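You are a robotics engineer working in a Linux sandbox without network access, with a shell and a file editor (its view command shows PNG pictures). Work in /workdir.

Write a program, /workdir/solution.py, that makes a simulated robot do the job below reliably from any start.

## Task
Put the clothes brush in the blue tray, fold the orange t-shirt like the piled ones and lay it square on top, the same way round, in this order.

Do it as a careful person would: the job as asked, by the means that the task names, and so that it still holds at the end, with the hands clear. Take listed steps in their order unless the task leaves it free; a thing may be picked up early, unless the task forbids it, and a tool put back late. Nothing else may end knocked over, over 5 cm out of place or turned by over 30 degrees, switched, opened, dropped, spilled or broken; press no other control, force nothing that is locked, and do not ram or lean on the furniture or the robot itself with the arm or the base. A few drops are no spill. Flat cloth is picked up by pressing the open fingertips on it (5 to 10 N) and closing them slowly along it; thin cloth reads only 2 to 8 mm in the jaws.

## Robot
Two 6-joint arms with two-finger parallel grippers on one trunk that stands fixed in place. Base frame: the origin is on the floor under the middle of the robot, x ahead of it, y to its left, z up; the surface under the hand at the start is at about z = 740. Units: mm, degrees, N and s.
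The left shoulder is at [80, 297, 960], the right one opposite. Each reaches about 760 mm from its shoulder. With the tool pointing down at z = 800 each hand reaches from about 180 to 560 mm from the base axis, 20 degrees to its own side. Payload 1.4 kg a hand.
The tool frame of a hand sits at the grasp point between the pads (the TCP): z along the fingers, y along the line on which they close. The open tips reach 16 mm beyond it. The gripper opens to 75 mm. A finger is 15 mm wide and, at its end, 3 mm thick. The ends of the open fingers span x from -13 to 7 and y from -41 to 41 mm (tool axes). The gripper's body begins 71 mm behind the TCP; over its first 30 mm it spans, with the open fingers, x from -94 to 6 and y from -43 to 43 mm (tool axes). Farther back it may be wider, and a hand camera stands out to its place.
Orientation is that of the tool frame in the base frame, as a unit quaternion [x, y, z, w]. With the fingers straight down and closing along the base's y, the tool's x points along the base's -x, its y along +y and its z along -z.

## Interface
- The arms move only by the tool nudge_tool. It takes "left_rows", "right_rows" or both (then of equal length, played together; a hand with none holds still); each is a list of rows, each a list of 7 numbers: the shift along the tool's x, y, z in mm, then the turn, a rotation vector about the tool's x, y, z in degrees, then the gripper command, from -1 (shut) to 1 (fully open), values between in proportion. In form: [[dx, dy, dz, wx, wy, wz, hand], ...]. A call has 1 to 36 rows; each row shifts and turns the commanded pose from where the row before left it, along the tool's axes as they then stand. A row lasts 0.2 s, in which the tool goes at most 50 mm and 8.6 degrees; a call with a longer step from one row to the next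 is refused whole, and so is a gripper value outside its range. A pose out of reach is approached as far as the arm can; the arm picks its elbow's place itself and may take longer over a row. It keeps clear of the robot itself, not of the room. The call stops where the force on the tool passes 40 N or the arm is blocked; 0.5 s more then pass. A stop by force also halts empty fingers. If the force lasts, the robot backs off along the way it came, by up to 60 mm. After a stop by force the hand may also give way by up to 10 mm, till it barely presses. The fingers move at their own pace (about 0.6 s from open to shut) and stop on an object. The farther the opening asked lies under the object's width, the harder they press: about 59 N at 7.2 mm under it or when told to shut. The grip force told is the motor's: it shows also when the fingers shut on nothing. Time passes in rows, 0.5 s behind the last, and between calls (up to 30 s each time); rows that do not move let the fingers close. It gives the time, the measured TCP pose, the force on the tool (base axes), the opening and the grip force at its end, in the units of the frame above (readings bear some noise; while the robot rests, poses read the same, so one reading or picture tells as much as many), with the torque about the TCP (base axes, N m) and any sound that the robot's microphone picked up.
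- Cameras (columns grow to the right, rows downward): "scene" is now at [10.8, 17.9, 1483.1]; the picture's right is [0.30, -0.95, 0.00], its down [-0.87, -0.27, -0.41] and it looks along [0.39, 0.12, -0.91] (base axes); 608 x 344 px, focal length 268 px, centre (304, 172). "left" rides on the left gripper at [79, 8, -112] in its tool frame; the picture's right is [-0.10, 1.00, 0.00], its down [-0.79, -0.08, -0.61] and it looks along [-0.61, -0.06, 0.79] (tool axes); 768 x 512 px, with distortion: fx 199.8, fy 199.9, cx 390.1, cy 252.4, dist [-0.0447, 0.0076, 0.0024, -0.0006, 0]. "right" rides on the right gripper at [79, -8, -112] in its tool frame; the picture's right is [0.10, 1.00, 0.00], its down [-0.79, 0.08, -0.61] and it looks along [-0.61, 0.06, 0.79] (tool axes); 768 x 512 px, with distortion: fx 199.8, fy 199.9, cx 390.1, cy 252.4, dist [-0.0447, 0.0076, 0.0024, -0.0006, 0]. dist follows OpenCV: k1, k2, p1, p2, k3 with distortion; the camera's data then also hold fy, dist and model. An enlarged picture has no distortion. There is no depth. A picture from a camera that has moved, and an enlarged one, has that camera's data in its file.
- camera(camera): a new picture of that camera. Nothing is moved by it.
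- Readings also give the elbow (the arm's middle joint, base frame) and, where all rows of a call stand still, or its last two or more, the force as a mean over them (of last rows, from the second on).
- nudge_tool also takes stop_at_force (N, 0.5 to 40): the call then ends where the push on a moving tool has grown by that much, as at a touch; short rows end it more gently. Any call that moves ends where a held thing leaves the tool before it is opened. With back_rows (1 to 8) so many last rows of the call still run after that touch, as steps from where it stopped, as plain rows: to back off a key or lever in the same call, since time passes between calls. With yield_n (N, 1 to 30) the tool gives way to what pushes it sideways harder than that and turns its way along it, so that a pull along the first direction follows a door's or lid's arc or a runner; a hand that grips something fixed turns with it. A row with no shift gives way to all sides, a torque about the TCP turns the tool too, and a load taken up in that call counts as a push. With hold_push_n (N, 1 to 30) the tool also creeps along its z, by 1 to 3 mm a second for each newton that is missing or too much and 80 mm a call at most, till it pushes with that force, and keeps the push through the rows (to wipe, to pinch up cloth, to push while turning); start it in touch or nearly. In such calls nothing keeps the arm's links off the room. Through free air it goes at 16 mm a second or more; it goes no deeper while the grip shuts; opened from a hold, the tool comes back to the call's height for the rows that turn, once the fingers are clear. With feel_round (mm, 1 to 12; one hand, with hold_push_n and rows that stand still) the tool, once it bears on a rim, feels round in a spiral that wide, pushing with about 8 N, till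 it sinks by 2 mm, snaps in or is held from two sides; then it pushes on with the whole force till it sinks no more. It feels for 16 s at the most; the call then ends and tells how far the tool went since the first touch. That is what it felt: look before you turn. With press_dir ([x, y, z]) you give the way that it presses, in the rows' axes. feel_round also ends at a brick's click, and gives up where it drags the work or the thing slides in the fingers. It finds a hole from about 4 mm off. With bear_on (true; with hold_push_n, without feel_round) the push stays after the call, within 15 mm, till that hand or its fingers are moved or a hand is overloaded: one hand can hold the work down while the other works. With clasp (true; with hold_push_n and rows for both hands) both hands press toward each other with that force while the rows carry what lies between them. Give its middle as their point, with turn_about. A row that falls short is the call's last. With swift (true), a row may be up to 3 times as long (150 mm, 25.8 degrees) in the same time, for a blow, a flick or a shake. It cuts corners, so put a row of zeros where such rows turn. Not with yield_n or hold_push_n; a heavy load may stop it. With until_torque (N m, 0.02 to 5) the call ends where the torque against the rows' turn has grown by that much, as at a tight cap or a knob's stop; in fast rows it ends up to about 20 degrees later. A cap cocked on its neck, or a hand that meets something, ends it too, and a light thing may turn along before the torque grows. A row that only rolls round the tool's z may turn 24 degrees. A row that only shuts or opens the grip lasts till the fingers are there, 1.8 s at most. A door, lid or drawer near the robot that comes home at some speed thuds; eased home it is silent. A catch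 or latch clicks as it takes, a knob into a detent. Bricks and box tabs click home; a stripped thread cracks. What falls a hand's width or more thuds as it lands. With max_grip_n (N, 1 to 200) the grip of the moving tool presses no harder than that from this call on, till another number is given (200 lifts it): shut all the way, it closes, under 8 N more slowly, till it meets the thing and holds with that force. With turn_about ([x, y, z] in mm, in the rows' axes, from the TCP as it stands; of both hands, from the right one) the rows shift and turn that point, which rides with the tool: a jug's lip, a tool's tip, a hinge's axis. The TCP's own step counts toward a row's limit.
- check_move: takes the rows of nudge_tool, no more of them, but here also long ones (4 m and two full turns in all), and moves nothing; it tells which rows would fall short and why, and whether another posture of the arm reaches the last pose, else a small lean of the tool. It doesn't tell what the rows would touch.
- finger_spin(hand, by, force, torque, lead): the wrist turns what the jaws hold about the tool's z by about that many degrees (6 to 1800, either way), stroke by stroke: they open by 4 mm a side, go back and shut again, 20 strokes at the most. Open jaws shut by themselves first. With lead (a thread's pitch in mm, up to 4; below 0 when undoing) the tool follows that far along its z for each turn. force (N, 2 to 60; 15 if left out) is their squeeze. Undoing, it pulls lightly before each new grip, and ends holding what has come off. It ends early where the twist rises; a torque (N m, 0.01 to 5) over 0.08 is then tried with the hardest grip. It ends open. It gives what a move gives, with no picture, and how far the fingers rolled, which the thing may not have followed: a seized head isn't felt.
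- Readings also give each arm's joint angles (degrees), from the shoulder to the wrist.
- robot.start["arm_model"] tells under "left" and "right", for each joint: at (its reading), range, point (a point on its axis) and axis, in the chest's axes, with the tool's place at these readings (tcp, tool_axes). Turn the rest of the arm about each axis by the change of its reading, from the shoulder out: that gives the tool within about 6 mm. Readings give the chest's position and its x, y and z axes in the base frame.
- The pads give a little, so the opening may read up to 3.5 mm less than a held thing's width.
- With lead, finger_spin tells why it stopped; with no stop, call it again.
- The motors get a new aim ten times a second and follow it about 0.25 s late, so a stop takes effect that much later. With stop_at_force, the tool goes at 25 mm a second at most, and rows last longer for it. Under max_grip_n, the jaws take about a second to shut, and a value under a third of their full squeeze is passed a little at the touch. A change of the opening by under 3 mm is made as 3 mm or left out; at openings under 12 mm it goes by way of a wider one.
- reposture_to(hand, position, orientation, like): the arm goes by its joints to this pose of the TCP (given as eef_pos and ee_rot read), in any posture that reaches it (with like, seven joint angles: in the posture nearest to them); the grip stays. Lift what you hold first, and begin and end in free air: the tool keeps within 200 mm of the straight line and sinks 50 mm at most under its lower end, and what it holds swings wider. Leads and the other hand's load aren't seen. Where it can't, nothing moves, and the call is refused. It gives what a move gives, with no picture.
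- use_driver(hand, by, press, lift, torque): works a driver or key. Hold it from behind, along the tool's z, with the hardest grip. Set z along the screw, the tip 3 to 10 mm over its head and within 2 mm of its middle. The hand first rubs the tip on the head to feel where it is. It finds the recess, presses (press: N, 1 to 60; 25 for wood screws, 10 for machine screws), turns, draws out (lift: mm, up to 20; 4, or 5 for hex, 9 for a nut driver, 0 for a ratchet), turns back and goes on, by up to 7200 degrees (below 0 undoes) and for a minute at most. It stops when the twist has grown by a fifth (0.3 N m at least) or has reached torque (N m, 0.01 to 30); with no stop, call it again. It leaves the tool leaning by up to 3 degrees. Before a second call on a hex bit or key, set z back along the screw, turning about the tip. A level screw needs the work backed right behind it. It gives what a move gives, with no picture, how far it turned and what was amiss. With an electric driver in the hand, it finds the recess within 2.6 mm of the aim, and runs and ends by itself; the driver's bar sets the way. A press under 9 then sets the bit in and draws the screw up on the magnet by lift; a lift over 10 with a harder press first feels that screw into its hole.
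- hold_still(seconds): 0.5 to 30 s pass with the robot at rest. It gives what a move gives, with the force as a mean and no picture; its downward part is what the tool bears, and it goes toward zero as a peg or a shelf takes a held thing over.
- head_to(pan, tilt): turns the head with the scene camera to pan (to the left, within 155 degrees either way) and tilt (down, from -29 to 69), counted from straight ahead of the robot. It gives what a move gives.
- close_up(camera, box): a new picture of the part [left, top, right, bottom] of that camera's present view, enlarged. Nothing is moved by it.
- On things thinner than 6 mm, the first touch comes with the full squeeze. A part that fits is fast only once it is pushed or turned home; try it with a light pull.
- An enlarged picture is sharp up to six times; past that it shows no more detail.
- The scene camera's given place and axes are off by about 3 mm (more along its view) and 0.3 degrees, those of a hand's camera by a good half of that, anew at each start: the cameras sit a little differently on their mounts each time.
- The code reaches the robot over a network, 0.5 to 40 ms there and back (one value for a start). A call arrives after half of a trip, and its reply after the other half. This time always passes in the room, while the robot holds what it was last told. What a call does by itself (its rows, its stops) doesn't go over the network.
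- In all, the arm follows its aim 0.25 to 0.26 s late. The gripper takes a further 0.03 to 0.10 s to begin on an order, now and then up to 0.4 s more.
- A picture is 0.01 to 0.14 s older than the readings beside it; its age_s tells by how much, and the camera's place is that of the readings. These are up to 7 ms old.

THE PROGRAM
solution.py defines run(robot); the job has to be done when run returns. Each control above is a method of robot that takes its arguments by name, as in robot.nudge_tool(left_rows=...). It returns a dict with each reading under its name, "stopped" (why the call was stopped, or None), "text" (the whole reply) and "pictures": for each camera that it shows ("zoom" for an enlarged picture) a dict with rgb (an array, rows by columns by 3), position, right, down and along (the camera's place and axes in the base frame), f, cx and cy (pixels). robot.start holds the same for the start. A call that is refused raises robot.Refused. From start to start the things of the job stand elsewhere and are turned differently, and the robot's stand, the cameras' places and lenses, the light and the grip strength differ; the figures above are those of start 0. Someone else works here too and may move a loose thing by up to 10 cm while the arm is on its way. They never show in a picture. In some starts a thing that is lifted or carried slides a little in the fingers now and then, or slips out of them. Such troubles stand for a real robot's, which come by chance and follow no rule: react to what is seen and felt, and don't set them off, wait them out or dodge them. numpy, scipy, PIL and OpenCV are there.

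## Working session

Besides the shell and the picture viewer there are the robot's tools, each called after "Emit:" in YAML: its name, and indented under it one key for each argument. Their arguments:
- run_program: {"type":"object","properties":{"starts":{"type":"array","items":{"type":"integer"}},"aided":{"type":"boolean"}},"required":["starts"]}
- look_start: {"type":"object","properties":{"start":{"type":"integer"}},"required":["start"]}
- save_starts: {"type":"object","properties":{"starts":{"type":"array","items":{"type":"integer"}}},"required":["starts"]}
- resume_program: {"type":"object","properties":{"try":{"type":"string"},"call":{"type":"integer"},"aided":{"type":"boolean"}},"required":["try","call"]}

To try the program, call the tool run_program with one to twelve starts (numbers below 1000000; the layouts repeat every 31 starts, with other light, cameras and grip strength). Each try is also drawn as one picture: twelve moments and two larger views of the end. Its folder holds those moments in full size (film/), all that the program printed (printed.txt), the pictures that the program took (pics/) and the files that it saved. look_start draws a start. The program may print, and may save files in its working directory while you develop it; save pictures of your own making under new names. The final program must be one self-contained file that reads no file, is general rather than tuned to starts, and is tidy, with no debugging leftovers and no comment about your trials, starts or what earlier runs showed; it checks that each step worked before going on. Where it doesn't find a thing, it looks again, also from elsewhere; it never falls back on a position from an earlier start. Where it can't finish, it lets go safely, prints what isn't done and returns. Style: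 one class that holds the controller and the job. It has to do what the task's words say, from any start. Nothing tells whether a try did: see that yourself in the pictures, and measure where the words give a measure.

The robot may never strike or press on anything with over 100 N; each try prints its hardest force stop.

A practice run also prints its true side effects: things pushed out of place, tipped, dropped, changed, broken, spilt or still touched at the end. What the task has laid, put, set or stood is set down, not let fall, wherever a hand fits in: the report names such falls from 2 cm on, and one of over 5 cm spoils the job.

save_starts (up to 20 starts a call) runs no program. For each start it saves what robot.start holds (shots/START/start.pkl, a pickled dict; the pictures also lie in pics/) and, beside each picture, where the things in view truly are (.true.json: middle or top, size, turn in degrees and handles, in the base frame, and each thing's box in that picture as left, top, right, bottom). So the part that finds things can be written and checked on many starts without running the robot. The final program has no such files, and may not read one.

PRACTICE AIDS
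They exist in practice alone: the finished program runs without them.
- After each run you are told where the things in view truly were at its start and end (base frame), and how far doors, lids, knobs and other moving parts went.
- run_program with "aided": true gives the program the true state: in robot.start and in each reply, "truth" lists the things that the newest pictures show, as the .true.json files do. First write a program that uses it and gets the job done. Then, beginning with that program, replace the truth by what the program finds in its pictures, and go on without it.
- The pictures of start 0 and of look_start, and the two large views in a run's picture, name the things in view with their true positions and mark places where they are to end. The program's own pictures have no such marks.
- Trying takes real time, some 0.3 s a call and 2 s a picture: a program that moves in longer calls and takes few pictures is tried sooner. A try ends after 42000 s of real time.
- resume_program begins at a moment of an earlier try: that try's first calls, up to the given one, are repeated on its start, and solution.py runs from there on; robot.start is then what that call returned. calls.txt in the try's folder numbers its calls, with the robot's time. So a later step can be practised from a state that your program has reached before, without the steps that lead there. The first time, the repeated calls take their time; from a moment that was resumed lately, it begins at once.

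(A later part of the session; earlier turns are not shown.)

```bash
cd /workdir/dev; for r in 042 043; do grep -E " p | lay_on|sight" ../runs/${r}_*/log.txt | sed -e 's/\. / /g; s/  */ /g; s/\[[0-9.]*\/[0-9]*\]//; s/F\[[^]]*\]//g; s/z\[[^]]*\]//g' | cut -c1-80 | sed -n '2,3p;5,11p'; done; python row.py 042,043 608,607 'side,print' 0 290 0 330 0.93 6; cp t.png u.png;  python row.py 042,043 608,607 'back,held' 0 200 0 330 0.93 6;  python -c "
import cv2,numpy as np
cv2.imwrite('t.png',np.vstack([cv2.imread('u.png'),cv2.imread('t.png')]))"
```

```text
sight left [457 126.] [3 8.]
sight right [458 -6.] [-7 -3.]
116  p | l [453 132 751]   w4.9 | r [448 -9 746]   w6.2
117  p | l [ 430 -191 1043]   w4.5 | r [ 425 -328 1036]   w6.0
118  p | l [ 431 -194 1040]   w4.5 | r [ 425 -329 1037]   w6.0
121  p | l [ 429 -195 992]   w4.5 | r [ 425 -330 992]   w6.0
124  p | l [ 393 -197 962]   w4.5 | r [ 393 -330 955]   w6.0
127  p | l [ 348 -198 930]   w4.5 | r [ 348 -333 935]   w6.0
130  p | l [ 310 -203 906]   w4.5 | r [ 306 -334 911]   w6.0
sight left [504 102.] [-6 9.]
sight right [485 -24.] [-11 -1.]
86  p | l [497 107 750]   w4.8 | r [474 -22 751]   w6.7
87  p | l [ 474 -331 1021]   w4.4 | r [ 478 -463 1028]   w6.3
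88  p | l [ 476 -332 1024]   w4.4 | r [ 479 -464 1024]   w6.3
91  p | l [ 473 -333 986]   w4.4 | r [ 475 -469 977]   w6.3
94  p | l [ 431 -334 941]   w4.6 | r [ 435 -469 945]   w6.3
97  p | l [ 388 -336 917]   w4.6 | r [ 394 -473 923]   w6.3
100  p | l [ 354 -338 905]   w4.6 | r [ 355 -475 899]   w6.3
```

View /workdir/dev/t.png

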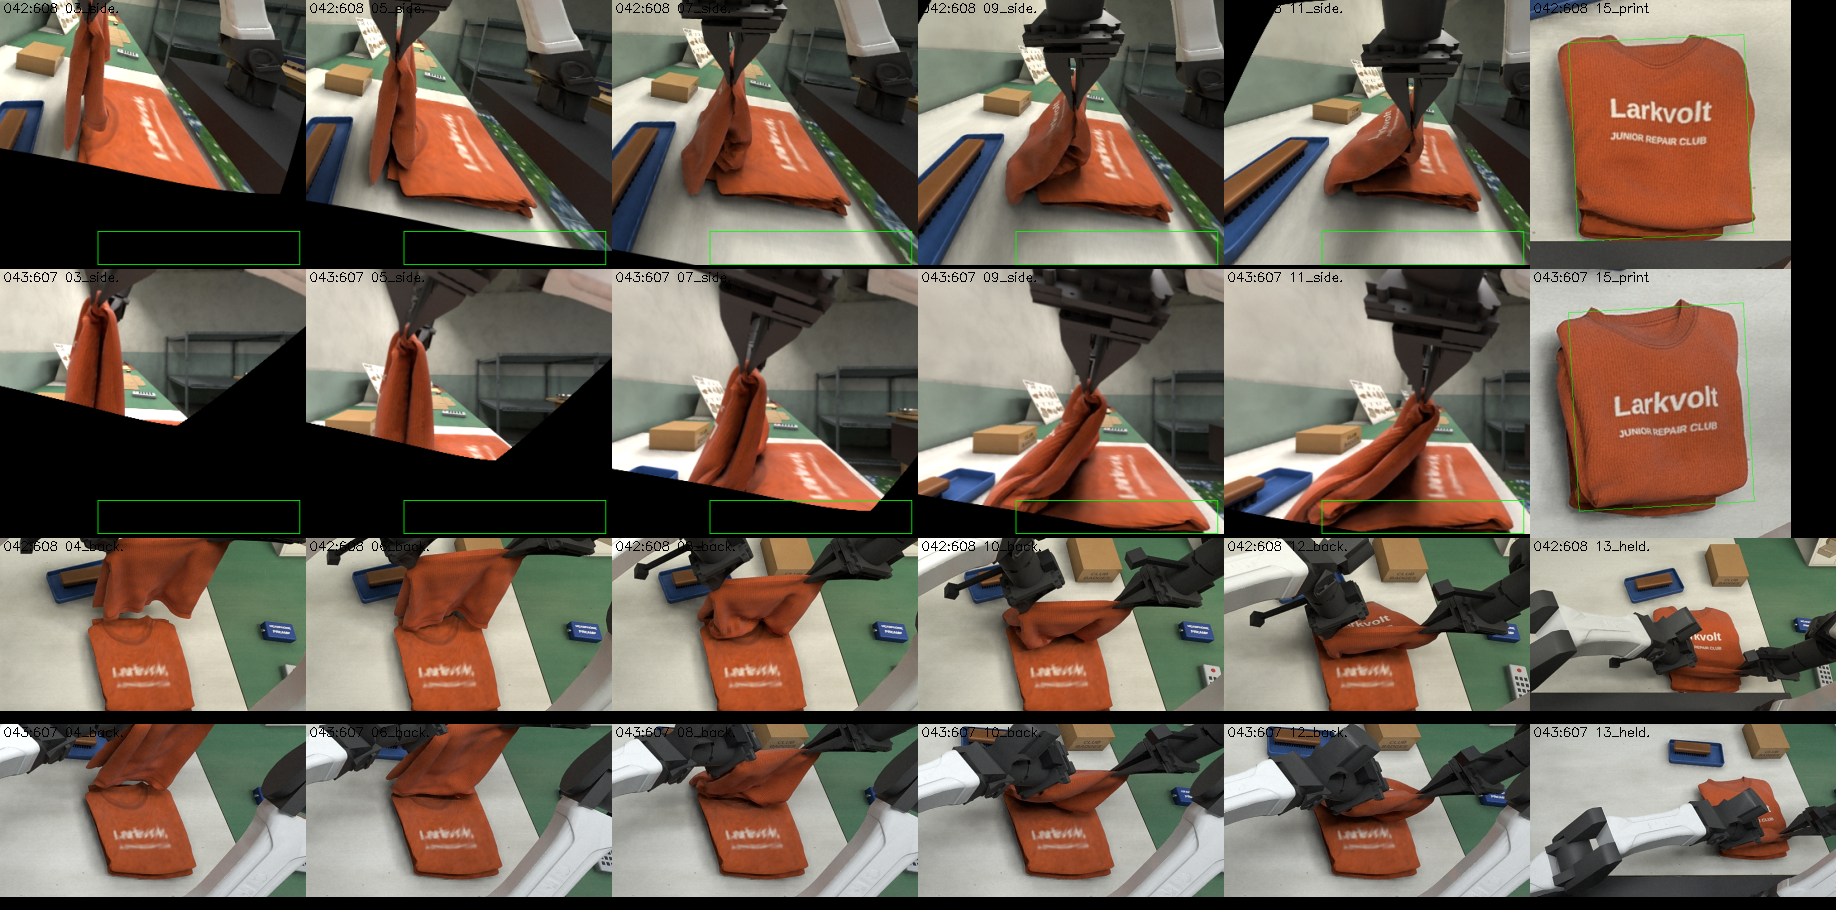

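```bash
cd /workdir; wc -l dev/job.py; sed -n 1,330p dev/job.py
```

```text
938 dev/job.py
"""Puts the clothes brush in the tray, folds the t-shirt and lays it on the pile.

The shirt lies face down. Its sides are folded in and its hem is laid on its collar. The package is then
turned round on the table, picked up by its fold and laid on the pile, which turns it face up.
Lengths are in mm and angles in degrees, save the joints' angles. Places on the shirt are (u, v):
u runs from the middle of the hem to the collar, v to the left of that line.
"""
import re

import cv2
import numpy as np
from scipy.spatial import cKDTree
from scipy.spatial.transform import Rotation

HANDS = ("left", "right")
UP = np.array([0.0, 0.0, 1.0])
TABLE = 740.0
PILE_TOP = TABLE + 41
BRUSH_SIZE, TRAY_SIZE, FOLDED_SIZE = (124, 40), (185, 95), (244, 215)
# How far from the shirt's middle its left (1) and right (-1) side are turned over, at the hem and at the sleeve.
HEM_LINE, SLEEVE_LINE = {1: 102, -1: 106}, {1: 111, -1: 115}
MAP_X, MAP_Y = (150, 880), (-680, 700)
HIDDEN = 190  # the chest hides the table up to this x
VIEWS = ((0, 60), (-20, 55), (20, 55), (0, 48))

TIP = np.array([-3.0, 0.0, 16.0])
JOINTS = [0, 1, 3, 4, 5, 6]
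STIFFNESS = np.array([80.0, 80.0, 80.0, 20.0, 20.0, 20.0])
# Balls that wrap an arm at the joint angles UPRIGHT: link, then x, y, z from the shoulder, then radius.
UPRIGHT = np.radians([0, 0, 90, 90, 90, 0])
BALLS = np.array([[1, 20, 0, 0, 58], [1, 20, 0, 120, 42], [1, 15, 0, 241, 57], [2, 44, 36, 315, 52],
                  [2, 44, -36, 315, 52], [2, 116, 0, 328, 40], [2, 166, 0, 328, 38], [2, 214, 0, 332, 42],
                  [3, 265, 0, 317, 52], [3, 326, 0, 255, 43], [4, 270, 0, 255, 35], [5, 267, 0, 225, 33],
                  [5, 130, 0, 202, 10], [5, 170, 0, 200, 3], [5, 225, 0, 84, 18], [5, 219, 38, 140, 4],
                  [5, 219, -38, 140, 4], [5, 308, 32, 140, 7], [5, 308, -32, 140, 7]], float)
# The corners of a gripper's body and camera, in its tool frame.
CORNERS = np.array([[6, 43, -71], [6, -43, -71], [-94, 43, -71], [-94, -43, -71],
                    [104, 20, -100], [104, -20, -100], [75, 20, -88], [75, -20, -88]], float)


def unit(v):
    return np.asarray(v, float) / np.linalg.norm(v)


def at_height(p, z):
    return np.array([p[0], p[1], z], float)


def heading(d):
    return np.degrees(np.arctan2(d[1], d[0]))


def toward(degrees):
    return np.array([np.cos(np.radians(degrees)), np.sin(np.radians(degrees))])


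def wrapped(degrees, period=360):
    return (degrees + period / 2) % period - period / 2


def turn(axis, degrees):
    return Rotation.from_rotvec(unit(axis) * np.radians(degrees)).as_matrix()


def lean(direction, degrees):
    """The rotation that swings downward fingers out in this level direction."""
    return turn([direction[1], -direction[0], 0.0], degrees)


def facing(yaw, tilt=0.0):
    """Fingers down, closing across the heading yaw, and swung out along it by tilt."""
    return lean(toward(yaw), tilt) @ turn(UP, yaw) @ np.diag([-1.0, 1.0, -1.0])


def rotvec(matrix):
    return Rotation.from_matrix(matrix).as_rotvec()


def blend(a, b, share):
    return a @ Rotation.from_rotvec(rotvec(a.T @ b) * share).as_matrix()


def frame(origin, degrees):
    """A frame on the table, as a 3 x 3 matrix."""
    return np.array([[*toward(degrees), 0], [*toward(degrees + 90), 0], [*origin, 1]]).T


def placed(f, points):
    return np.asarray(points, float) @ f[:2, :2].T + f[:2, 2]


def local(f, points):
    return (np.asarray(points, float) - f[:2, 2]) @ f[:2, :2]


def bearing(f):
    return heading(f[:2, 0])


def orange(red, green, blue):
    return (green < 0.62 * red) & (blue < 0.46 * red) & (red > 0.15)


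def brown(red, green, blue):
    return (green > 0.6 * red) & (green < 0.86 * red) & (blue < 0.72 * red) & (red > 0.12) & (red < 0.7)


def bluish(red, green, blue):
    return (blue > 1.45 * red) & (blue > 1.2 * green) & (blue > 0.1)


def outlines(mask, least):
    """The outlines of the patches in a view from above, as points on the table."""
    mask = cv2.morphologyEx(mask.astype(np.uint8), cv2.MORPH_OPEN, np.ones((5, 5), np.uint8))
    found = cv2.findContours(mask, cv2.RETR_EXTERNAL, cv2.CHAIN_APPROX_NONE)[0]
    return [c[:, 0, ::-1] + np.array([MAP_X[0], MAP_Y[0]], float) for c in found if cv2.contourArea(c) > least]


def filled(outline):
    mask = np.zeros((MAP_X[1] - MAP_X[0], MAP_Y[1] - MAP_Y[0]), np.uint8)
    return cv2.fillPoly(mask, [np.round(outline - [MAP_X[0], MAP_Y[0]])[:, ::-1].astype(np.int32)], 1)


def area(outline):
    return cv2.contourArea(outline.astype(np.float32))


def box_of(outline, along=None):
    """The tightest rectangle: its frame, length and width. It runs nearest to along, or else the long way."""
    centre, size, angle = cv2.minAreaRect(outline.astype(np.float32))
    if along is None:
        along = wrapped(angle + 90 * (size[0] < size[1]), 180)
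    f = frame(centre, along + wrapped(angle - along, 90))
    return (f, *np.ptp(local(f, outline), axis=0))


def outermost(outline, direction, inset):
    """The point farthest in this direction that lies at least inset inside the outline."""
    inside = np.argwhere(cv2.distanceTransform(filled(outline), cv2.DIST_L2, 5) >= inset) + [MAP_X[0], MAP_Y[0]]
    return inside[np.argmax(inside @ direction)].astype(float)


def normals(outline):
    along = np.roll(outline, -6, 0) - np.roll(outline, 6, 0)
    return np.c_[-along[:, 1], along[:, 0]] / (np.linalg.norm(along, axis=1)[:, None] + 1e-9)


def register(old, new, motion):
    """Refines the rigid motion that takes the unchanged stretches of the old outline onto the new one."""
    tree, old_normals, new_normals = cKDTree(new), normals(old), normals(new)
    for limit in np.r_[np.linspace(40, 4, 20), [4] * 5]:
        points = placed(motion, old)
        distance, nearest = tree.query(points)
        alike = np.sum(old_normals @ motion[:2, :2].T * new_normals[nearest], 1) > 0.9
        use = (distance < limit) & alike & (points[:, 0] > 195)
        if use.sum() < 30:
            break
        centre, normal = points[use].mean(0), new_normals[nearest[use]]
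        arm = points[use] - centre
        slope = np.c_[normal, (arm[:, 0] * normal[:, 1] - arm[:, 1] * normal[:, 0]) / 200]
        gap = np.sum((new[nearest[use]] - points[use]) * normal, 1)
        step = np.linalg.solve(slope.T @ slope + 2 * np.eye(3), slope.T @ gap)
        motion = frame(centre + step[:2], np.degrees(step[2] / 200)) @ frame(-centre, 0) @ motion
    return motion


class Halt(Exception):
    """The job cannot be finished."""


class Setback(Exception):
    """One attempt at a step has failed."""


class ShirtFolder:
    def __init__(self, robot):
        self.robot, self.state = robot, robot.start
        self.arms = {h: self.read_arm(robot.start["arm_model"][h], robot.start["chest position"]) for h in HANDS}
        self.aim, self.joints, self.astray, self.gap = {}, {}, set(), dict.fromkeys(HANDS, 75.0)
        self.view = self.scene = self.shirt = self.outline = self.cuffs = self.front = None
        self.things = {}
        for hand in HANDS:
            self.read_pose(hand)
        self.rest = {h: self.solve({h: (np.array([310.0, side * 560.0, 945.0]), facing(side * 35, 10))}, self.joints)[h]
                     for h, side in zip(HANDS, (1, -1))}

    # ------------------------------------------------------------------ kinematics

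    def read_arm(self, model, chest):
        axes = np.array([unit(model["axis"][j]) for j in JOINTS])
        limits = np.radians(np.array(model["range"])[JOINTS] + [4.0, -4.0])
        limits[2, 0] = np.radians(34.0)
        arm = dict(zero=np.radians(np.array(model["at"])[JOINTS]), limits=limits, axes=axes,
                   cross=np.array([np.cross(np.eye(3), a) for a in axes]),
                   points=np.array(model["point"])[JOINTS] + chest, tcp=np.array(model["tcp"]) + chest,
                   tool=Rotation.from_matrix(np.array(model["tool_axes"]).T).as_matrix())
        rot, shift = (a[0, BALLS[:, 0].astype(int)] for a in self.links(arm, UPRIGHT))
        arm["balls"] = np.einsum("bji,bj->bi", rot, BALLS[:, 1:4] + at_height(arm["points"][0], chest[2]) - shift)
        return arm

    def shoulder(self, hand):
        return self.arms[hand]["points"][0, :2]

    @staticmethod
    def links(arm, q):
        """How each link is turned and shifted against the arm's model, for a batch of joint sets."""
        q = np.atleast_2d(q)
        rots, shifts = [np.tile(np.eye(3), (len(q), 1, 1))], [np.zeros((len(q), 3))]
        for k, point, angle in zip(arm["cross"], arm["points"], (q - arm["zero"]).T[..., None, None]):
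            rots.append(rots[-1] @ (np.eye(3) + np.sin(angle) * k + (1 - np.cos(angle)) * (k @ k)))
            shifts.append(shifts[-1] + (rots[-2] - rots[-1]) @ point)
        return np.stack(rots[1:], 1), np.stack(shifts[1:], 1)

    def forward(self, hand, q):
        """TCP, tool axes and ball centres, for a batch of joint sets."""
        arm, link = self.arms[hand], BALLS[:, 0].astype(int)
        rot, shift = self.links(arm, q)
        return (rot[:, 5] @ arm["tcp"] + shift[:, 5], rot[:, 5] @ arm["tool"],
                np.einsum("nbij,bj->nbi", rot[:, link], arm["balls"]) + shift[:, link])

    def pose(self, hand, q):
        """Fingertip place and tool axes at these joints."""
        tcp, rot, _ = self.forward(hand, q)
        return tcp[0] + rot[0] @ TIP, rot[0]

    def pressing(self, hand, q, force):
        """The joint aim that makes the soft arm press straight down with this force."""
        arm = self.arms[hand]
        rot, shift = self.links(arm, q)
        tcp = rot[:, 5] @ arm["tcp"] + shift[:, 5]
        lever = tcp[:, None] - np.einsum("nlij,lj->nli", rot, arm["points"]) - shift
        rise = np.cross(np.einsum("nlij,lj->nli", rot, arm["axes"]), lever)[..., 2]
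        return q - (force * rise / 1000 / STIFFNESS).reshape(np.shape(q))

    def pressed(self, joints, force):
        return {h: self.pressing(h, q, force) for h, q in joints.items()}

    @staticmethod
    def room(shapes):
        """How far the balls are from the other arm's, and from the robot's body."""
        radii = BALLS[:, 4]
        apart = np.linalg.norm(shapes["left"][:, :, None] - shapes["right"][:, None], axis=-1) - radii[:, None] - radii
        gaps = [apart.reshape(len(apart), -1) - 16]
        for centres in shapes.values():
            x, y, z = np.broadcast_to(centres, (len(apart),) + centres.shape[1:])[:, 8:].transpose(2, 0, 1)
            ahead, above = x - 164, z - 861
            chest = np.hypot(np.maximum(ahead, 0), np.maximum(above, 0)) + np.minimum(np.maximum(ahead, above), 0)
            shoulder = np.sqrt((x - 64) ** 2 + (np.abs(y) - 299) ** 2 + np.maximum(z - 1017, 0) ** 2) - 60
            gaps += [chest - radii[8:] - 12, shoulder - radii[8:] - 14]
        return np.concatenate(gaps, 1)

    def ground(self, points):
        """The height of the table under these points, with the pile and the tray on it."""
        height = np.full(points.shape[:-1], TABLE)
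        for name, size in (("pile", FOLDED_SIZE), ("tray", TRAY_SIZE)):
            if name in self.things:
                beyond = (np.abs(local(self.things[name], points[..., :2])) - np.array(size) / 2).max(-1)
                height = np.maximum(height, PILE_TOP - np.maximum(beyond - 15, 0))
        return height

    def solve(self, goals, start, force=0.0, level=False, margin=0.0):
        """Joints that bring each hand's fingertips to its goal, with the tool turned as near to the wish as can be.

        With level, both fingertips stay at one height; with force, the arm also keeps clear while it presses.
        """
        hands = list(goals)
        before = q = np.concatenate([start[h] for h in hands])
        low, high = np.concatenate([self.arms[h]["limits"] for h in hands]).T
        idle = {h: self.forward(h, start[h])[2] for h in HANDS}

        def misfit(batch):
            shapes, pressed = dict(idle), dict(idle)
            terms = [0.3 * (batch - before), 300 * (batch - np.clip(batch, low, high))]
            for i, hand in enumerate(hands):
                joints = batch[:, 6 * i:6 * i + 6]
                tcp, rot, shapes[hand] = self.forward(hand, joints)
                corners = tcp[:, None] + CORNERS @ rot.transpose(0, 2, 1)
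                terms += [tcp + rot @ TIP - goals[hand][0], 6.0 * rotvec(rot @ goals[hand][1].T),
                          np.minimum(corners[..., 2] - TABLE - 1.3 * (self.ground(corners) - TABLE) - 10, 0)]
                if level:
                    terms.append(100.0 * rot[:, 2:, 1])
                if force:
                    pressed[hand] = self.forward(hand, self.pressing(hand, joints, force))[2]
            terms += [np.minimum(self.room(s) - margin, 0) for s in ((shapes, pressed) if force else (shapes,))]
            return np.concatenate(terms, 1)

        probe, damping = np.vstack([np.zeros(len(q)), 1e-5 * np.eye(len(q))]), 1.0
        terms = misfit(q + probe)
        for count in range(60):
            slope = (terms[1:] - terms[0]) / 1e-5
            step = -np.linalg.solve(slope @ slope.T + damping * np.eye(len(q)), slope @ terms[0])
            step *= min(1.0, 0.3 / max(np.abs(step).max(), 1e-9))
            trial = misfit(q + step + probe)
            slack = 40.0 if damping <= 1.0 and count < 25 else 0.0
            if trial[0] @ trial[0] < terms[0] @ terms[0] + slack:
                q, terms, damping = q + step, trial, max(damping / 4, 1.0)
            else:
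                damping *= 8
            if np.abs(step).max() < 1e-3:
                break
        return {h: q[6 * i:6 * i + 6] for i, h in enumerate(hands)}

    def reach(self, goals, **limits):
        """Joints for these goals, sought from a posture in the middle of the joints' ranges."""
        seed = dict(self.rest)
        for hand, (tip, _) in goals.items():
            arm = self.arms[hand]
            swing = heading(tip - arm["points"][0]) - heading(arm["points"][3] - arm["points"][0])
            seed[hand] = np.r_[arm["zero"][0] + np.radians(swing) * arm["axes"][0, 2], np.radians([45, 85, 40, 90, 0])]
        return self.solve(goals, seed, **limits)

    def plan(self, waypoints, start=None, **limits):
        """Joint sets along a list of goals."""
        now, steps = {**self.joints, **(start or {})}, []
        for goals in waypoints:
            steps.append(self.solve(goals, now, **limits))
            now.update(steps[-1])
        return steps

    def transit(self, target, clear=TABLE + 120):
        """Joint sets that lead to the target by a way that keeps the fingers high."""
        shares, ways = np.linspace(0, 1, 41), {}
        for hand, q in target.items():
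            tcp, rot, _ = self.forward(hand, self.joints[hand] + shares[:, None] * (q - self.joints[hand]))
            tips = tcp + rot @ TIP
            straight = tips[0] + shares[:, None] * (tips[-1] - tips[0])
            tips[:, :2] = np.where(straight[:, :1] > tips[:, :1], straight[:, :2], tips[:, :2])
            cones = [tips[i, 2] + np.linalg.norm(tips[:, :2] - tips[i, :2], axis=1) for i in (0, -1)]
            tips[:, 2] = np.maximum(straight[:, 2], np.minimum(clear, np.minimum(*cones)))
            ways[hand] = (tips, rot)
```

```bash
cd /workdir; sed -n 330,760p dev/job.py
```

```text
            ways[hand] = (tips, rot)
        effort = np.max([np.maximum(np.linalg.norm(np.diff(t, axis=0), axis=1) / 42,
                                    np.linalg.norm(rotvec(r[:-1].transpose(0, 2, 1) @ r[1:]), axis=1) / 0.125)
                         for t, r in ways.values()], axis=0)
        picks = np.nonzero(np.diff(np.floor(np.r_[0, np.cumsum(effort)])))[0] + 1
        waypoints = [{h: (t[i], r[i]) for h, (t, r) in ways.items()} for i in picks if i < 40]
        return self.plan(waypoints, margin=8.0) + [target]

    def tilt_for(self, hand, spot, least=0.0):
        """How far the fingers must swing out for the arm to reach this spot on the table."""
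        return float(np.clip((np.linalg.norm(spot - self.shoulder(hand)) - 440) / 5.2, least, 42))

    # ------------------------------------------------------------------ motion

    def read_pose(self, hand):
        self.aim[hand] = (np.array(self.state[hand + "_eef_pos"], float),
                          Rotation.from_quat(self.state[hand + "_ee_rot"]).as_matrix())
        self.joints[hand] = np.radians(np.array(self.state[hand + "_joint angles"])[JOINTS])

    def read_tip(self, hand):
        return self.state[hand + "_eef_pos"] + Rotation.from_quat(self.state[hand + "_ee_rot"]).apply(TIP)

    def shortfall(self):
        """By how much each soft arm now rests off its aim."""
        return {h: np.clip(self.pose(h, self.joints[h])[0] - self.read_tip(h), -15, 15) for h in HANDS}

    def rows_for(self, steps, gaps):
        """The rows of nudge_tool for these joint sets and openings, and what is commanded after each row."""
        aim, rows, ends = dict(self.aim), {h: [] for h in steps[0]}, []
        for step, gap in zip(steps, gaps):
            goal = {h: [a[0] for a in self.forward(h, q)[:2]] for h, q in step.items()}
            parts = max(max(np.linalg.norm(p - aim[h][0]) / 49, np.linalg.norm(rotvec(aim[h][1].T @ r)) / 0.148)
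                        for h, (p, r) in goal.items())
            for remaining in range(int(parts) + 1, 0, -1):
                for hand, (p, r) in goal.items():
                    p0, r0 = aim[hand]
                    p1, r1 = aim[hand] = (p0 + (p - p0) / remaining, blend(r0, r, 1 / remaining))
                    grip = (self.gap[hand] if gap is None else gap) / 37.5 - 1
                    rows[hand].append(np.r_[r0.T @ (p1 - p0), np.degrees(rotvec(r0.T @ r1)), grip].tolist())
                ends.append((dict(aim), step, gap))
        return rows, ends

    def play(self, steps, gaps=None):
        """Moves through these joint sets; gaps is the opening, or one for each set."""
        rows, ends = self.rows_for(steps, gaps if isinstance(gaps, list) else [gaps] * len(steps))
        done = 0
        while done < len(ends):
            self.state = self.robot.nudge_tool(**{h + "_rows": r[done:done + 36] for h, r in rows.items()})
            short = re.search(r"out of reach[^\n]*?row (\d+)", self.state["text"])
            done = min(done + (int(short[1]) if short else 36), len(ends))
            aim, step, gap = ends[done - 1]
            self.aim.update(aim)
            self.joints.update(step)
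            if gap is not None:
                self.gap.update(dict.fromkeys(rows, gap))
            if short or self.state["stopped"]:
                self.astray.update(rows)
            if self.state["stopped"]:
                for hand in rows:
                    self.read_pose(hand)
                raise Setback(self.state["stopped"])

    def park(self):
        """Takes the hands out of the camera's way, and sets anew the aim of one that fell short of it."""
        away = {h: q for h, q in self.rest.items() if np.abs(q - self.joints[h]).max() > 0.05}
        if away:
            self.play(self.transit(away), 75.0)
        for hand in sorted(self.astray):
            position, rot = self.aim[hand]
            self.state = self.robot.reposture_to(
                hand=hand, position=position.tolist(), orientation=Rotation.from_matrix(rot).as_quat().tolist(),
                like=np.insert(np.degrees(self.joints[hand]), 2, 0.0).tolist())
        self.astray.clear()

    def raised(self, joints, heights, back=0.0, **limits):
        """Joint sets with the hands at these heights over their place, drawn back along the fingers by a share."""
        now = {h: self.pose(h, q) for h, q in joints.items()}
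        return self.plan([{h: (p + d * ((1 - back) * UP - back * r[:, 2]), r) for h, (p, r) in now.items()}
                          for d in heights], joints, **limits)

    def release(self, hands, gap=25.0):
        here = {h: self.joints[h] for h in hands}
        self.play([here] * 3 + self.raised(here, (12, 30, 55, 80, 105), back=0.6), gap)

    def let_go(self):
        """Sets down whatever the hands hold, opens them and lifts them clear."""
        for hand in HANDS:
            if self.gap[hand] < 1 and self.holds(hand):
                tip, rot = self.pose(hand, self.joints[hand])
                heights = np.arange(tip[2], self.ground(tip[None])[0] + 10, -15.0)
                if len(heights):
                    self.play(self.plan([{hand: (at_height(tip, z), rot)} for z in heights]))
        low = [h for h in HANDS if self.pose(h, self.joints[h])[0][2] < TABLE + 120]
        if low:
            self.release(low, 60.0)

    def holds(self, hand):
        return self.state[hand + "_grip_width"] > 0.7

    def gather(self, press):
        """Closes the pressed fingers in small steps, and goes on when the rising cloth jumps between them."""
        for remaining in range(3, -1, -1):
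            width = min(self.state[h + "_grip_width"] for h in press)
            gaps = np.arange(width, 12, -6).tolist() + [0.0, 0.0]
            try:
                return self.play([press] * len(gaps), gaps)
            except Setback as stop:
                if not remaining or "left the tool" not in str(stop):
                    raise

    def pinch(self, goals, gap=30.0, force=7.0, z=TABLE + 1):
        """Presses the open fingertips on the cloth at these goals (place, tool axes) and closes them slowly.

        The hands first touch lightly, and their own cameras correct the place. A hand that misses tries again,
        a little farther in. Gives for each hand its tool axes and its correction.
        """
        down = self.reach({h: (at_height(p, z), r) for h, (p, r) in goals.items()}, level=True, force=force)
        above = self.raised(down, (55, 28, 12), level=True)
        self.play(self.transit(above[0]) + above[1:] + [down] + [self.pressed(down, force / 2)] * 2, gap)
        self.joints.update(down)
        if self.moved(self.outline, orange):
            raise Setback("the t-shirt has been moved")
        grips = {}
        for miss in range(3):
            spots = {h: p + 3 * miss * unit(self.outline.mean(0) - p) for h, (p, _) in goals.items() if h not in grips}
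            offsets = {h: self.sight_error(h, p) for h, p in spots.items()}
            touch = {h: self.joints[h] for h in spots}
            down = self.solve({h: (at_height(p + offsets[h], z), goals[h][1]) for h, p in spots.items()},
                              self.joints, level=True, force=force)
            steps = [touch] + self.raised(touch, (16, 16), level=True) + self.raised(down, (16, 16, 6), level=True) + [down]
            press = self.pressed(down, force + 1.5 * miss)
            self.play(steps + [press] * 2, gap)
            self.gather(press)
            self.joints.update(down)
            grips.update({h: (self.pose(h, q)[1], spots[h] + offsets[h] - goals[h][0])
                          for h, q in down.items() if self.holds(h)})
            empty = {h: q for h, q in down.items() if h not in grips}
            if not empty:
                return grips
            self.play(self.raised(empty, (8, 16, 16, 16, 6), level=True) + [empty] + [self.pressed(empty, force / 2)] * 2,
                      [0.0] * 2 + [gap] * 6)
            self.joints.update(empty)
        self.release(goals)
        raise Setback("the pinch missed the cloth")

    def slide(self, spots, motion, angle, detour=0.0, force=4.0):
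        """Presses open hands on the cloth at these spots (place, yaw) and takes it along by a motion that turns by angle.

        Cloth turns under a hand more easily while it travels, so the way may bow out to the left by detour.
        """
        start = np.mean([p for p, _ in spots.values()], 0)
        shift = placed(motion, start) - start
        tilts = {h: 0.0 if detour else max(self.tilt_for(h, p), self.tilt_for(h, placed(motion, p)))
                 for h, (p, _) in spots.items()}
        waypoints = []
        for s in np.linspace(0, 1, int(max(abs(angle) / 4.5, (np.linalg.norm(shift) + 2 * detour) / 12)) + 3):
            carrier = frame(start + shift * s + [0, detour * np.sin(np.pi * s)], angle * s)
            waypoints.append({h: (at_height(placed(carrier, p - start), TABLE + 4), facing(yaw + angle * s, tilts[h]))
                              for h, (p, yaw) in spots.items()})
        steps = self.plan(waypoints, self.reach(waypoints[0], level=True, force=force), level=True, force=force)
        above = self.raised(steps[0], (15, 55), level=True)
        presses = [self.pressed(step, force) for step in steps]
        self.play(self.transit(above[1]) + [above[0], steps[0], presses[0]], 75.0)
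        self.play(presses + [steps[-1]] + self.raised(steps[-1], (20, 50, 80)))

    # ------------------------------------------------------------------ pictures

    @staticmethod
    def project(picture, points):
        ray = np.asarray(points, float) - picture["position"]
        depth = np.maximum(ray @ picture["along"], 1.0)
        x, y = ray @ picture["right"] / depth, ray @ picture["down"] / depth
        k1, k2, p1, p2, _ = picture.get("dist", np.zeros(5))
        square = x * x + y * y
        radial = 1 + k1 * square + k2 * square ** 2
        return np.stack([picture["cx"] + picture["f"] * (x * radial + 2 * p1 * x * y + p2 * (square + 2 * x * x)),
                         picture["cy"] + picture["f"] * (y * radial + 2 * p2 * x * y + p1 * (square + 2 * y * y))], -1)

    def photograph(self, view=VIEWS[0], xs=(180, 850), ys=(-590, 600)):
        """An enlarged picture of this part of the table, with the head at this pan and tilt."""
        if view != self.view:
            self.view, self.state = view, self.robot.head_to(pan=view[0], tilt=view[1])
            self.scene = self.robot.camera(camera="scene")["pictures"]["scene"]
        pixels = self.project(self.scene, [[x, y, TABLE] for x in xs for y in ys])
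        size = self.scene["rgb"].shape[1::-1]
        box = np.r_[np.clip(pixels.min(0), 0, size), np.clip(pixels.max(0), 0, size)]
        return self.robot.close_up(camera="scene", box=box.tolist())["pictures"]["zoom"]

    def from_above(self, picture, z, xs=MAP_X, ys=MAP_Y):
        """The picture as a map of the plane at height z, 1 mm a cell: red, green and blue, with the table as white."""
        def colours(x, y):
            x, y = np.meshgrid(x, y, indexing="ij")
            pixels = self.project(picture, np.stack([x, y, np.full(x.shape, z)], -1)).astype(np.float32) - 0.5
            return cv2.remap(picture["rgb"], pixels[..., 0], pixels[..., 1], cv2.INTER_LINEAR).astype(np.float32)

        sample = colours(np.arange(200, 800, 5), np.arange(-480, 500, 5)).reshape(-1, 3)
        brightness = sample.min(1)
        white = np.median(sample[brightness >= np.percentile(brightness[brightness > 0], 75)], 0)
        return cv2.GaussianBlur(colours(np.arange(*xs), np.arange(*ys)) / white, (0, 0), 1.0).transpose(2, 0, 1)

    def sight_error(self, hand, spot, window=60, play=24):
        """How far the hand, which touches the table, must move to be at this spot of the shirt's mapped outline."""
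        picture, (x, y) = self.robot.camera(camera=hand)["pictures"][hand], np.round(spot).astype(int)
        tip, slant = self.read_tip(hand), abs(self.aim[hand][1][2, 0])
        view = self.from_above(picture, tip[2] + 2 - 10 * slant, (x - window, x + window + 1), (y - window, y + window + 1))
        table = (view.min(0) > 0.35) & (view.min(0) > 0.7 * view.max(0))
        wide = window + play
        mapped = np.zeros((2 * wide + 1,) * 2, np.float32)
        cv2.fillPoly(mapped, [np.round(self.outline - [x - wide, y - wide])[:, ::-1].astype(np.int32)], 2.0)
        mapped = (mapped - 1) * (np.arange(x - wide, x + wide + 1) > HIDDEN + 4).astype(np.float32)[:, None]
        seen = (orange(*view).astype(np.float32) - table) * (np.arange(x - window, x + window + 1) > HIDDEN + 12)[:, None]
        shifts = np.stack(np.meshgrid(*[np.arange(play, -play - 1, -1.0)] * 2, indexing="ij"), -1)
        score = cv2.matchTemplate(mapped, seen.astype(np.float32), cv2.TM_CCORR) - 0.6 * np.sum(shifts ** 2, -1)
        return shifts[np.unravel_index(np.argmax(score), score.shape)] + 0.6 * (spot - tip[:2])

    def search(self, name, finder):
        """What the finder makes of a picture of the table, from the first view in which it finds anything."""
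        self.park()
        for view in VIEWS:
            found = finder(self.photograph(view))
            if found is not None:
                return found
        raise Halt(f"the {name} cannot be found")

    def find_box(self, picture, colour, size, z):
        """The outline of the patch of this colour, in the right arm's reach, that is most like a box of this size."""
        found = [o for o in outlines(colour(*self.from_above(picture, z)), 0.5 * size[0] * size[1])
                 if np.linalg.norm(o.mean(0) - self.shoulder("right")) < 770]
        misfits = [np.abs(np.array(box_of(o)[1:]) - size - 3).max() for o in found]
        return found[int(np.argmin(misfits))] if found and min(misfits) < 32 else None

    def find_things(self, picture, names):
        """Notes the frames of these things; gives their outlines, or None if one of them is not seen."""
        kinds = dict(brush=(brown, BRUSH_SIZE, TABLE + 23), tray=(bluish, TRAY_SIZE, TABLE + 14),
                     pile=(orange, FOLDED_SIZE, TABLE + 22))
        found = {name: self.find_box(picture, *kinds[name]) for name in names}
        if any(o is None for o in found.values()):
            return None
        self.things.update({name: box_of(o, 0 if name == "pile" else None)[0] for name, o in found.items()})
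        return found

    def moved(self, outline, colour, z=TABLE + 5):
        """Whether the thing that had this outline now shows outside it; a hand may hide some of it."""
        beside = cv2.distanceTransform(1 - filled(outline), cv2.DIST_L2, 3)
        for patch in outlines(colour(*self.from_above(self.photograph(self.view), z)), 150):
            spread = beside[filled(patch) > 0]
            on_pile = colour is orange and self.on_pile(patch.mean(0))
            if not on_pile and spread.min() < 70 and np.sum(spread > 8) > 250:
                return True
        return False

    def on_pile(self, point):
        return np.all(np.abs(local(self.things["pile"], point)) < np.array(FOLDED_SIZE) / 2 + 20)

    def follow_pile(self, picture):
        """Brings the pile's frame up to date, if the picture shows all of the pile."""
        for outline in outlines(orange(*self.from_above(picture, TABLE + 22)), 40000):
            box, *size = box_of(outline, 0)
            near = np.linalg.norm(box[:2, 2] - self.things["pile"][:2, 2]) < 130
            if near and np.abs(np.subtract(size, FOLDED_SIZE)).max() < 15:
                self.things["pile"] = box

    def find_shirt(self, picture):
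        self.follow_pile(picture)
        found = [o for o in outlines(orange(*self.from_above(picture, TABLE + 5)), 25000) if not self.on_pile(o.mean(0))]
        return max(found, key=area, default=None)

    def inspect_pile(self, z):
        """The outline of the pile and the frame of the white print on its top, which lies at height z."""
        self.park()
        x, y = self.things["pile"][:2, 2]
        picture = self.photograph(VIEWS[0], (x - 190, x + 240), (y - 240, y + 200))
        red, green, blue = self.from_above(picture, z)
        patches = [o for o in outlines(orange(red, green, blue), 30000) if self.on_pile(o.mean(0))]
        if not patches:
            raise Halt("the pile cannot be found")
        outline = max(patches, key=area)
        inside = cv2.distanceTransform(filled(outline), cv2.DIST_L2, 3) > 28
        weights = np.maximum(blue - np.median(blue[inside]) - 0.1, 0)[inside]
        if weights.sum() < 100:
            return outline, None
        points = np.argwhere(inside) + [MAP_X[0], MAP_Y[0]]
        line = np.linalg.eigh(np.cov(points.T, aweights=weights))[1][:, 1]
        return outline, frame(np.average(points, 0, weights), wrapped(heading(line) - 90, 180))

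    def follow_shirt(self, motion=np.eye(3)):
        """Looks at the shirt and moves its frame along with the stretches of its outline that have not changed."""
        before, self.outline = self.outline, self.search("t-shirt", self.find_shirt)
        self.shirt = register(before, self.outline, motion) @ self.shirt

    def edge(self, side, low, high):
        """How far the shirt reaches out to this side between two values of u."""
        u, v = local(self.shirt, self.outline).T
        return np.max(side * v[(u > low) & (u < high)], initial=0.0)

    # ------------------------------------------------------------------ the job

    def run(self):
        steps = [("put the brush in the tray", self.stow_brush), ("fold the t-shirt", self.fold_shirt),
                 ("lay the t-shirt on the pile", self.stack_shirt)]
        try:
            while steps:
                steps[0][1]()
                steps.pop(0)
        except (Halt, Setback, self.robot.Refused) as trouble:
            print("Not done: " + "; ".join(name for name, _ in steps) + f" ({trouble}).")
            try:
                self.let_go()
                self.park()
            except (Setback, self.robot.Refused) as further:
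                print(f"The hands could not be parked ({further}).")

    def attempt(self, action, *arguments):
        try:
            action(*arguments)
        except Setback:
            self.let_go()

    def stow_brush(self):
        for _ in range(7):
            seen = self.search("brush, tray or pile", lambda p: self.find_things(p, ("brush", "tray", "pile")))
            ends = local(self.things["tray"], placed(self.things["brush"], [[-60, 0], [60, 0]]))
            if np.all(np.abs(ends) < np.array(TRAY_SIZE) / 2 - [3, 15]):
                return
            self.attempt(self.move_brush, seen)
        raise Halt("the brush does not stay in the tray")

    def hold_over(self, thing, spot, z):
        """The right hand's joints with its fingertips at this spot, closing across the thing."""
        options = []
        for yaw in (bearing(thing), bearing(thing) + 180):
            wish = facing(yaw)
            joints = self.reach({"right": (at_height(spot, z), wish)})
            tip, rot = self.pose("right", joints["right"])
            misfit = np.linalg.norm(tip - at_height(spot, z)) + np.degrees(np.linalg.norm(rotvec(rot.T @ wish)))
            options.append((misfit + 5 * abs(joints["right"][5]), joints))
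        return min(options, key=lambda o: o[0])[1]

    def move_brush(self, seen):
        """Takes the brush to the tray, or back to where it lay if the tray has been moved meanwhile."""
        brush, tray = self.things["brush"], self.things["tray"]
        grasp = self.hold_over(brush, brush[:2, 2], TABLE + 5)
        outward = unit(tray[:2, 2] - self.shoulder("right")) * 0.3 * self.tilt_for("right", tray[:2, 2])
        place = self.hold_over(tray, tray[:2, 2] + outward, TABLE + 4)
        from_table, from_tray = ([q] + self.raised(q, (8, 16, 26, 40, 60, 85)) for q in (grasp, place))
        self.play(self.transit(from_table[-1]), 75.0)
        if self.moved(seen["brush"], brown, TABLE + 23):
            raise Setback("the brush has been moved")
        self.play(from_table[-2::-1] + [grasp] * 2)
        self.play([grasp] * 3, 0.0)
        if abs(self.state["right_grip_width"] - BRUSH_SIZE[1]) > 8:
            raise Setback("the brush is not in the jaws")
        self.play(from_table[1:])
        self.play(self.transit(from_tray[-1], TABLE + 90))
        if not self.holds("right"):
            raise Setback("the brush has slipped out")
        way = from_tray
        if self.moved(seen["tray"], bluish, TABLE + 14):
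            way = from_table
            self.play(self.transit(way[-1], TABLE + 90))
        self.play(way[-2::-1] + [way[0]])
        self.release(["right"], 54.0)

    def fold_shirt(self):
        self.measure_shirt()
        self.fold_side(1)
        x, y = placed(self.shirt, self.cuffs[-1]) - self.shoulder("left")
        if np.hypot(x, y) > 700:
            closer = self.shirt[:2, 2] + [0, -y - np.sqrt(max(670 ** 2 - x ** 2, 300 ** 2))]
            self.move_shirt(closer, {"left": (370, 20), "right": (100, 20)})
        self.fold_side(-1)
        self.centre_line()
        hem = np.array([max(245.0, self.front + 5), self.lane(125)])
        for tolerance in (15, 35):
            if np.linalg.norm(self.shirt[:2, 2] - hem) > tolerance or abs(bearing(self.shirt)) > tolerance / 3:
                self.move_shirt(hem, {"left": (360, -15), "right": (100, -40)}, 0.0)
        self.fold_in_half()

    def lane(self, half_width):
        """How far to the left the shirt's middle must lie to keep this clear of the pile and the tray."""
        corners = np.array([[1, 1], [1, -1], [-1, 1], [-1, -1]]) / 2
        edge = max(placed(self.things[name], corners * size)[:, 1].max()
                   for name, size in (("pile", FOLDED_SIZE), ("tray", TRAY_SIZE)))
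        return max(70.0, edge + half_width)

    def measure_shirt(self):
        """Sets the frame of the flat shirt by its sleeves' tips and its hem."""
        self.outline = self.search("t-shirt", self.find_shirt)
        left, right = self.outline[np.argmax(self.outline[:, 1])], self.outline[np.argmin(self.outline[:, 1])]
        chest = frame((left + right) / 2, heading(left - right) - 90)
        u, v = local(chest, self.outline).T
        self.shirt = chest @ frame([np.median(u[(u < u.min() + 25) & (v < 0) & (v > -150)]), 0], 0)
        self.front = self.shirt[0, 2] - 42
        self.cuffs = {side: local(self.shirt, outermost(self.outline, toward(bearing(self.shirt) + side * 70), 13))
                      for side in (1, -1)}

    def move_shirt(self, hem, spots, ahead=None):
        """Slides the shirt, pressed at these places on it, till its hem is at this place."""
        way = hem - self.shirt[:2, 2]
        goal = frame(hem + 8 * unit(way), bearing(self.shirt) if ahead is None else ahead)
        motion = goal @ np.linalg.inv(self.shirt)
        yaws = {"left": -10, "right": 20}
        self.attempt(self.slide, {h: (placed(self.shirt, p), yaws[h]) for h, p in spots.items()}, motion, bearing(motion))
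        self.follow_shirt(motion)

    def fold_side(self, side):
        """Folds one side in with the left hand: first the corner of the hem, then the sleeve."""
        half = self.edge(side, 20, 60)
        for miss in range(4):
            if self.edge(side, 5, 45) < half - 25:
                break
            inset = 12 + 3 * miss
            corner = placed(self.shirt, [24, side * (self.edge(side, 20, 28) - inset)])
            self.attempt(self.flip, side, corner, [24, side * (2 * HEM_LINE[side] - half + inset)], 0, 0, 0.8)
            self.follow_shirt()
        for miss in range(4):
            if self.edge(side, 250, 520) < 160:
                break
            u, v = self.cuffs[side]
            cuff = outermost(self.outline, toward(bearing(self.shirt) + side * 85), 13 + 3 * miss)
            self.attempt(self.flip, side, cuff, [u, 2 * side * SLEEVE_LINE[side] - v], 35, -25, 0.65)
            self.follow_shirt()
        if self.edge(side, 0, 520) > 160:
            raise Halt("a side of the t-shirt does not stay folded")

    def flip(self, side, start, goal, yaw_start, yaw_end, rise):
        """Pinches the cloth at start and lays it over, in an arc, at the place goal on the shirt."""
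        end, ahead = placed(self.shirt, goal), bearing(self.shirt)
        outward = toward(ahead + side * 90)
        wish = facing(ahead + side * yaw_start, self.tilt_for("left", start, -14))
        first, offset = self.pinch({"left": (start, wish)})["left"]
```

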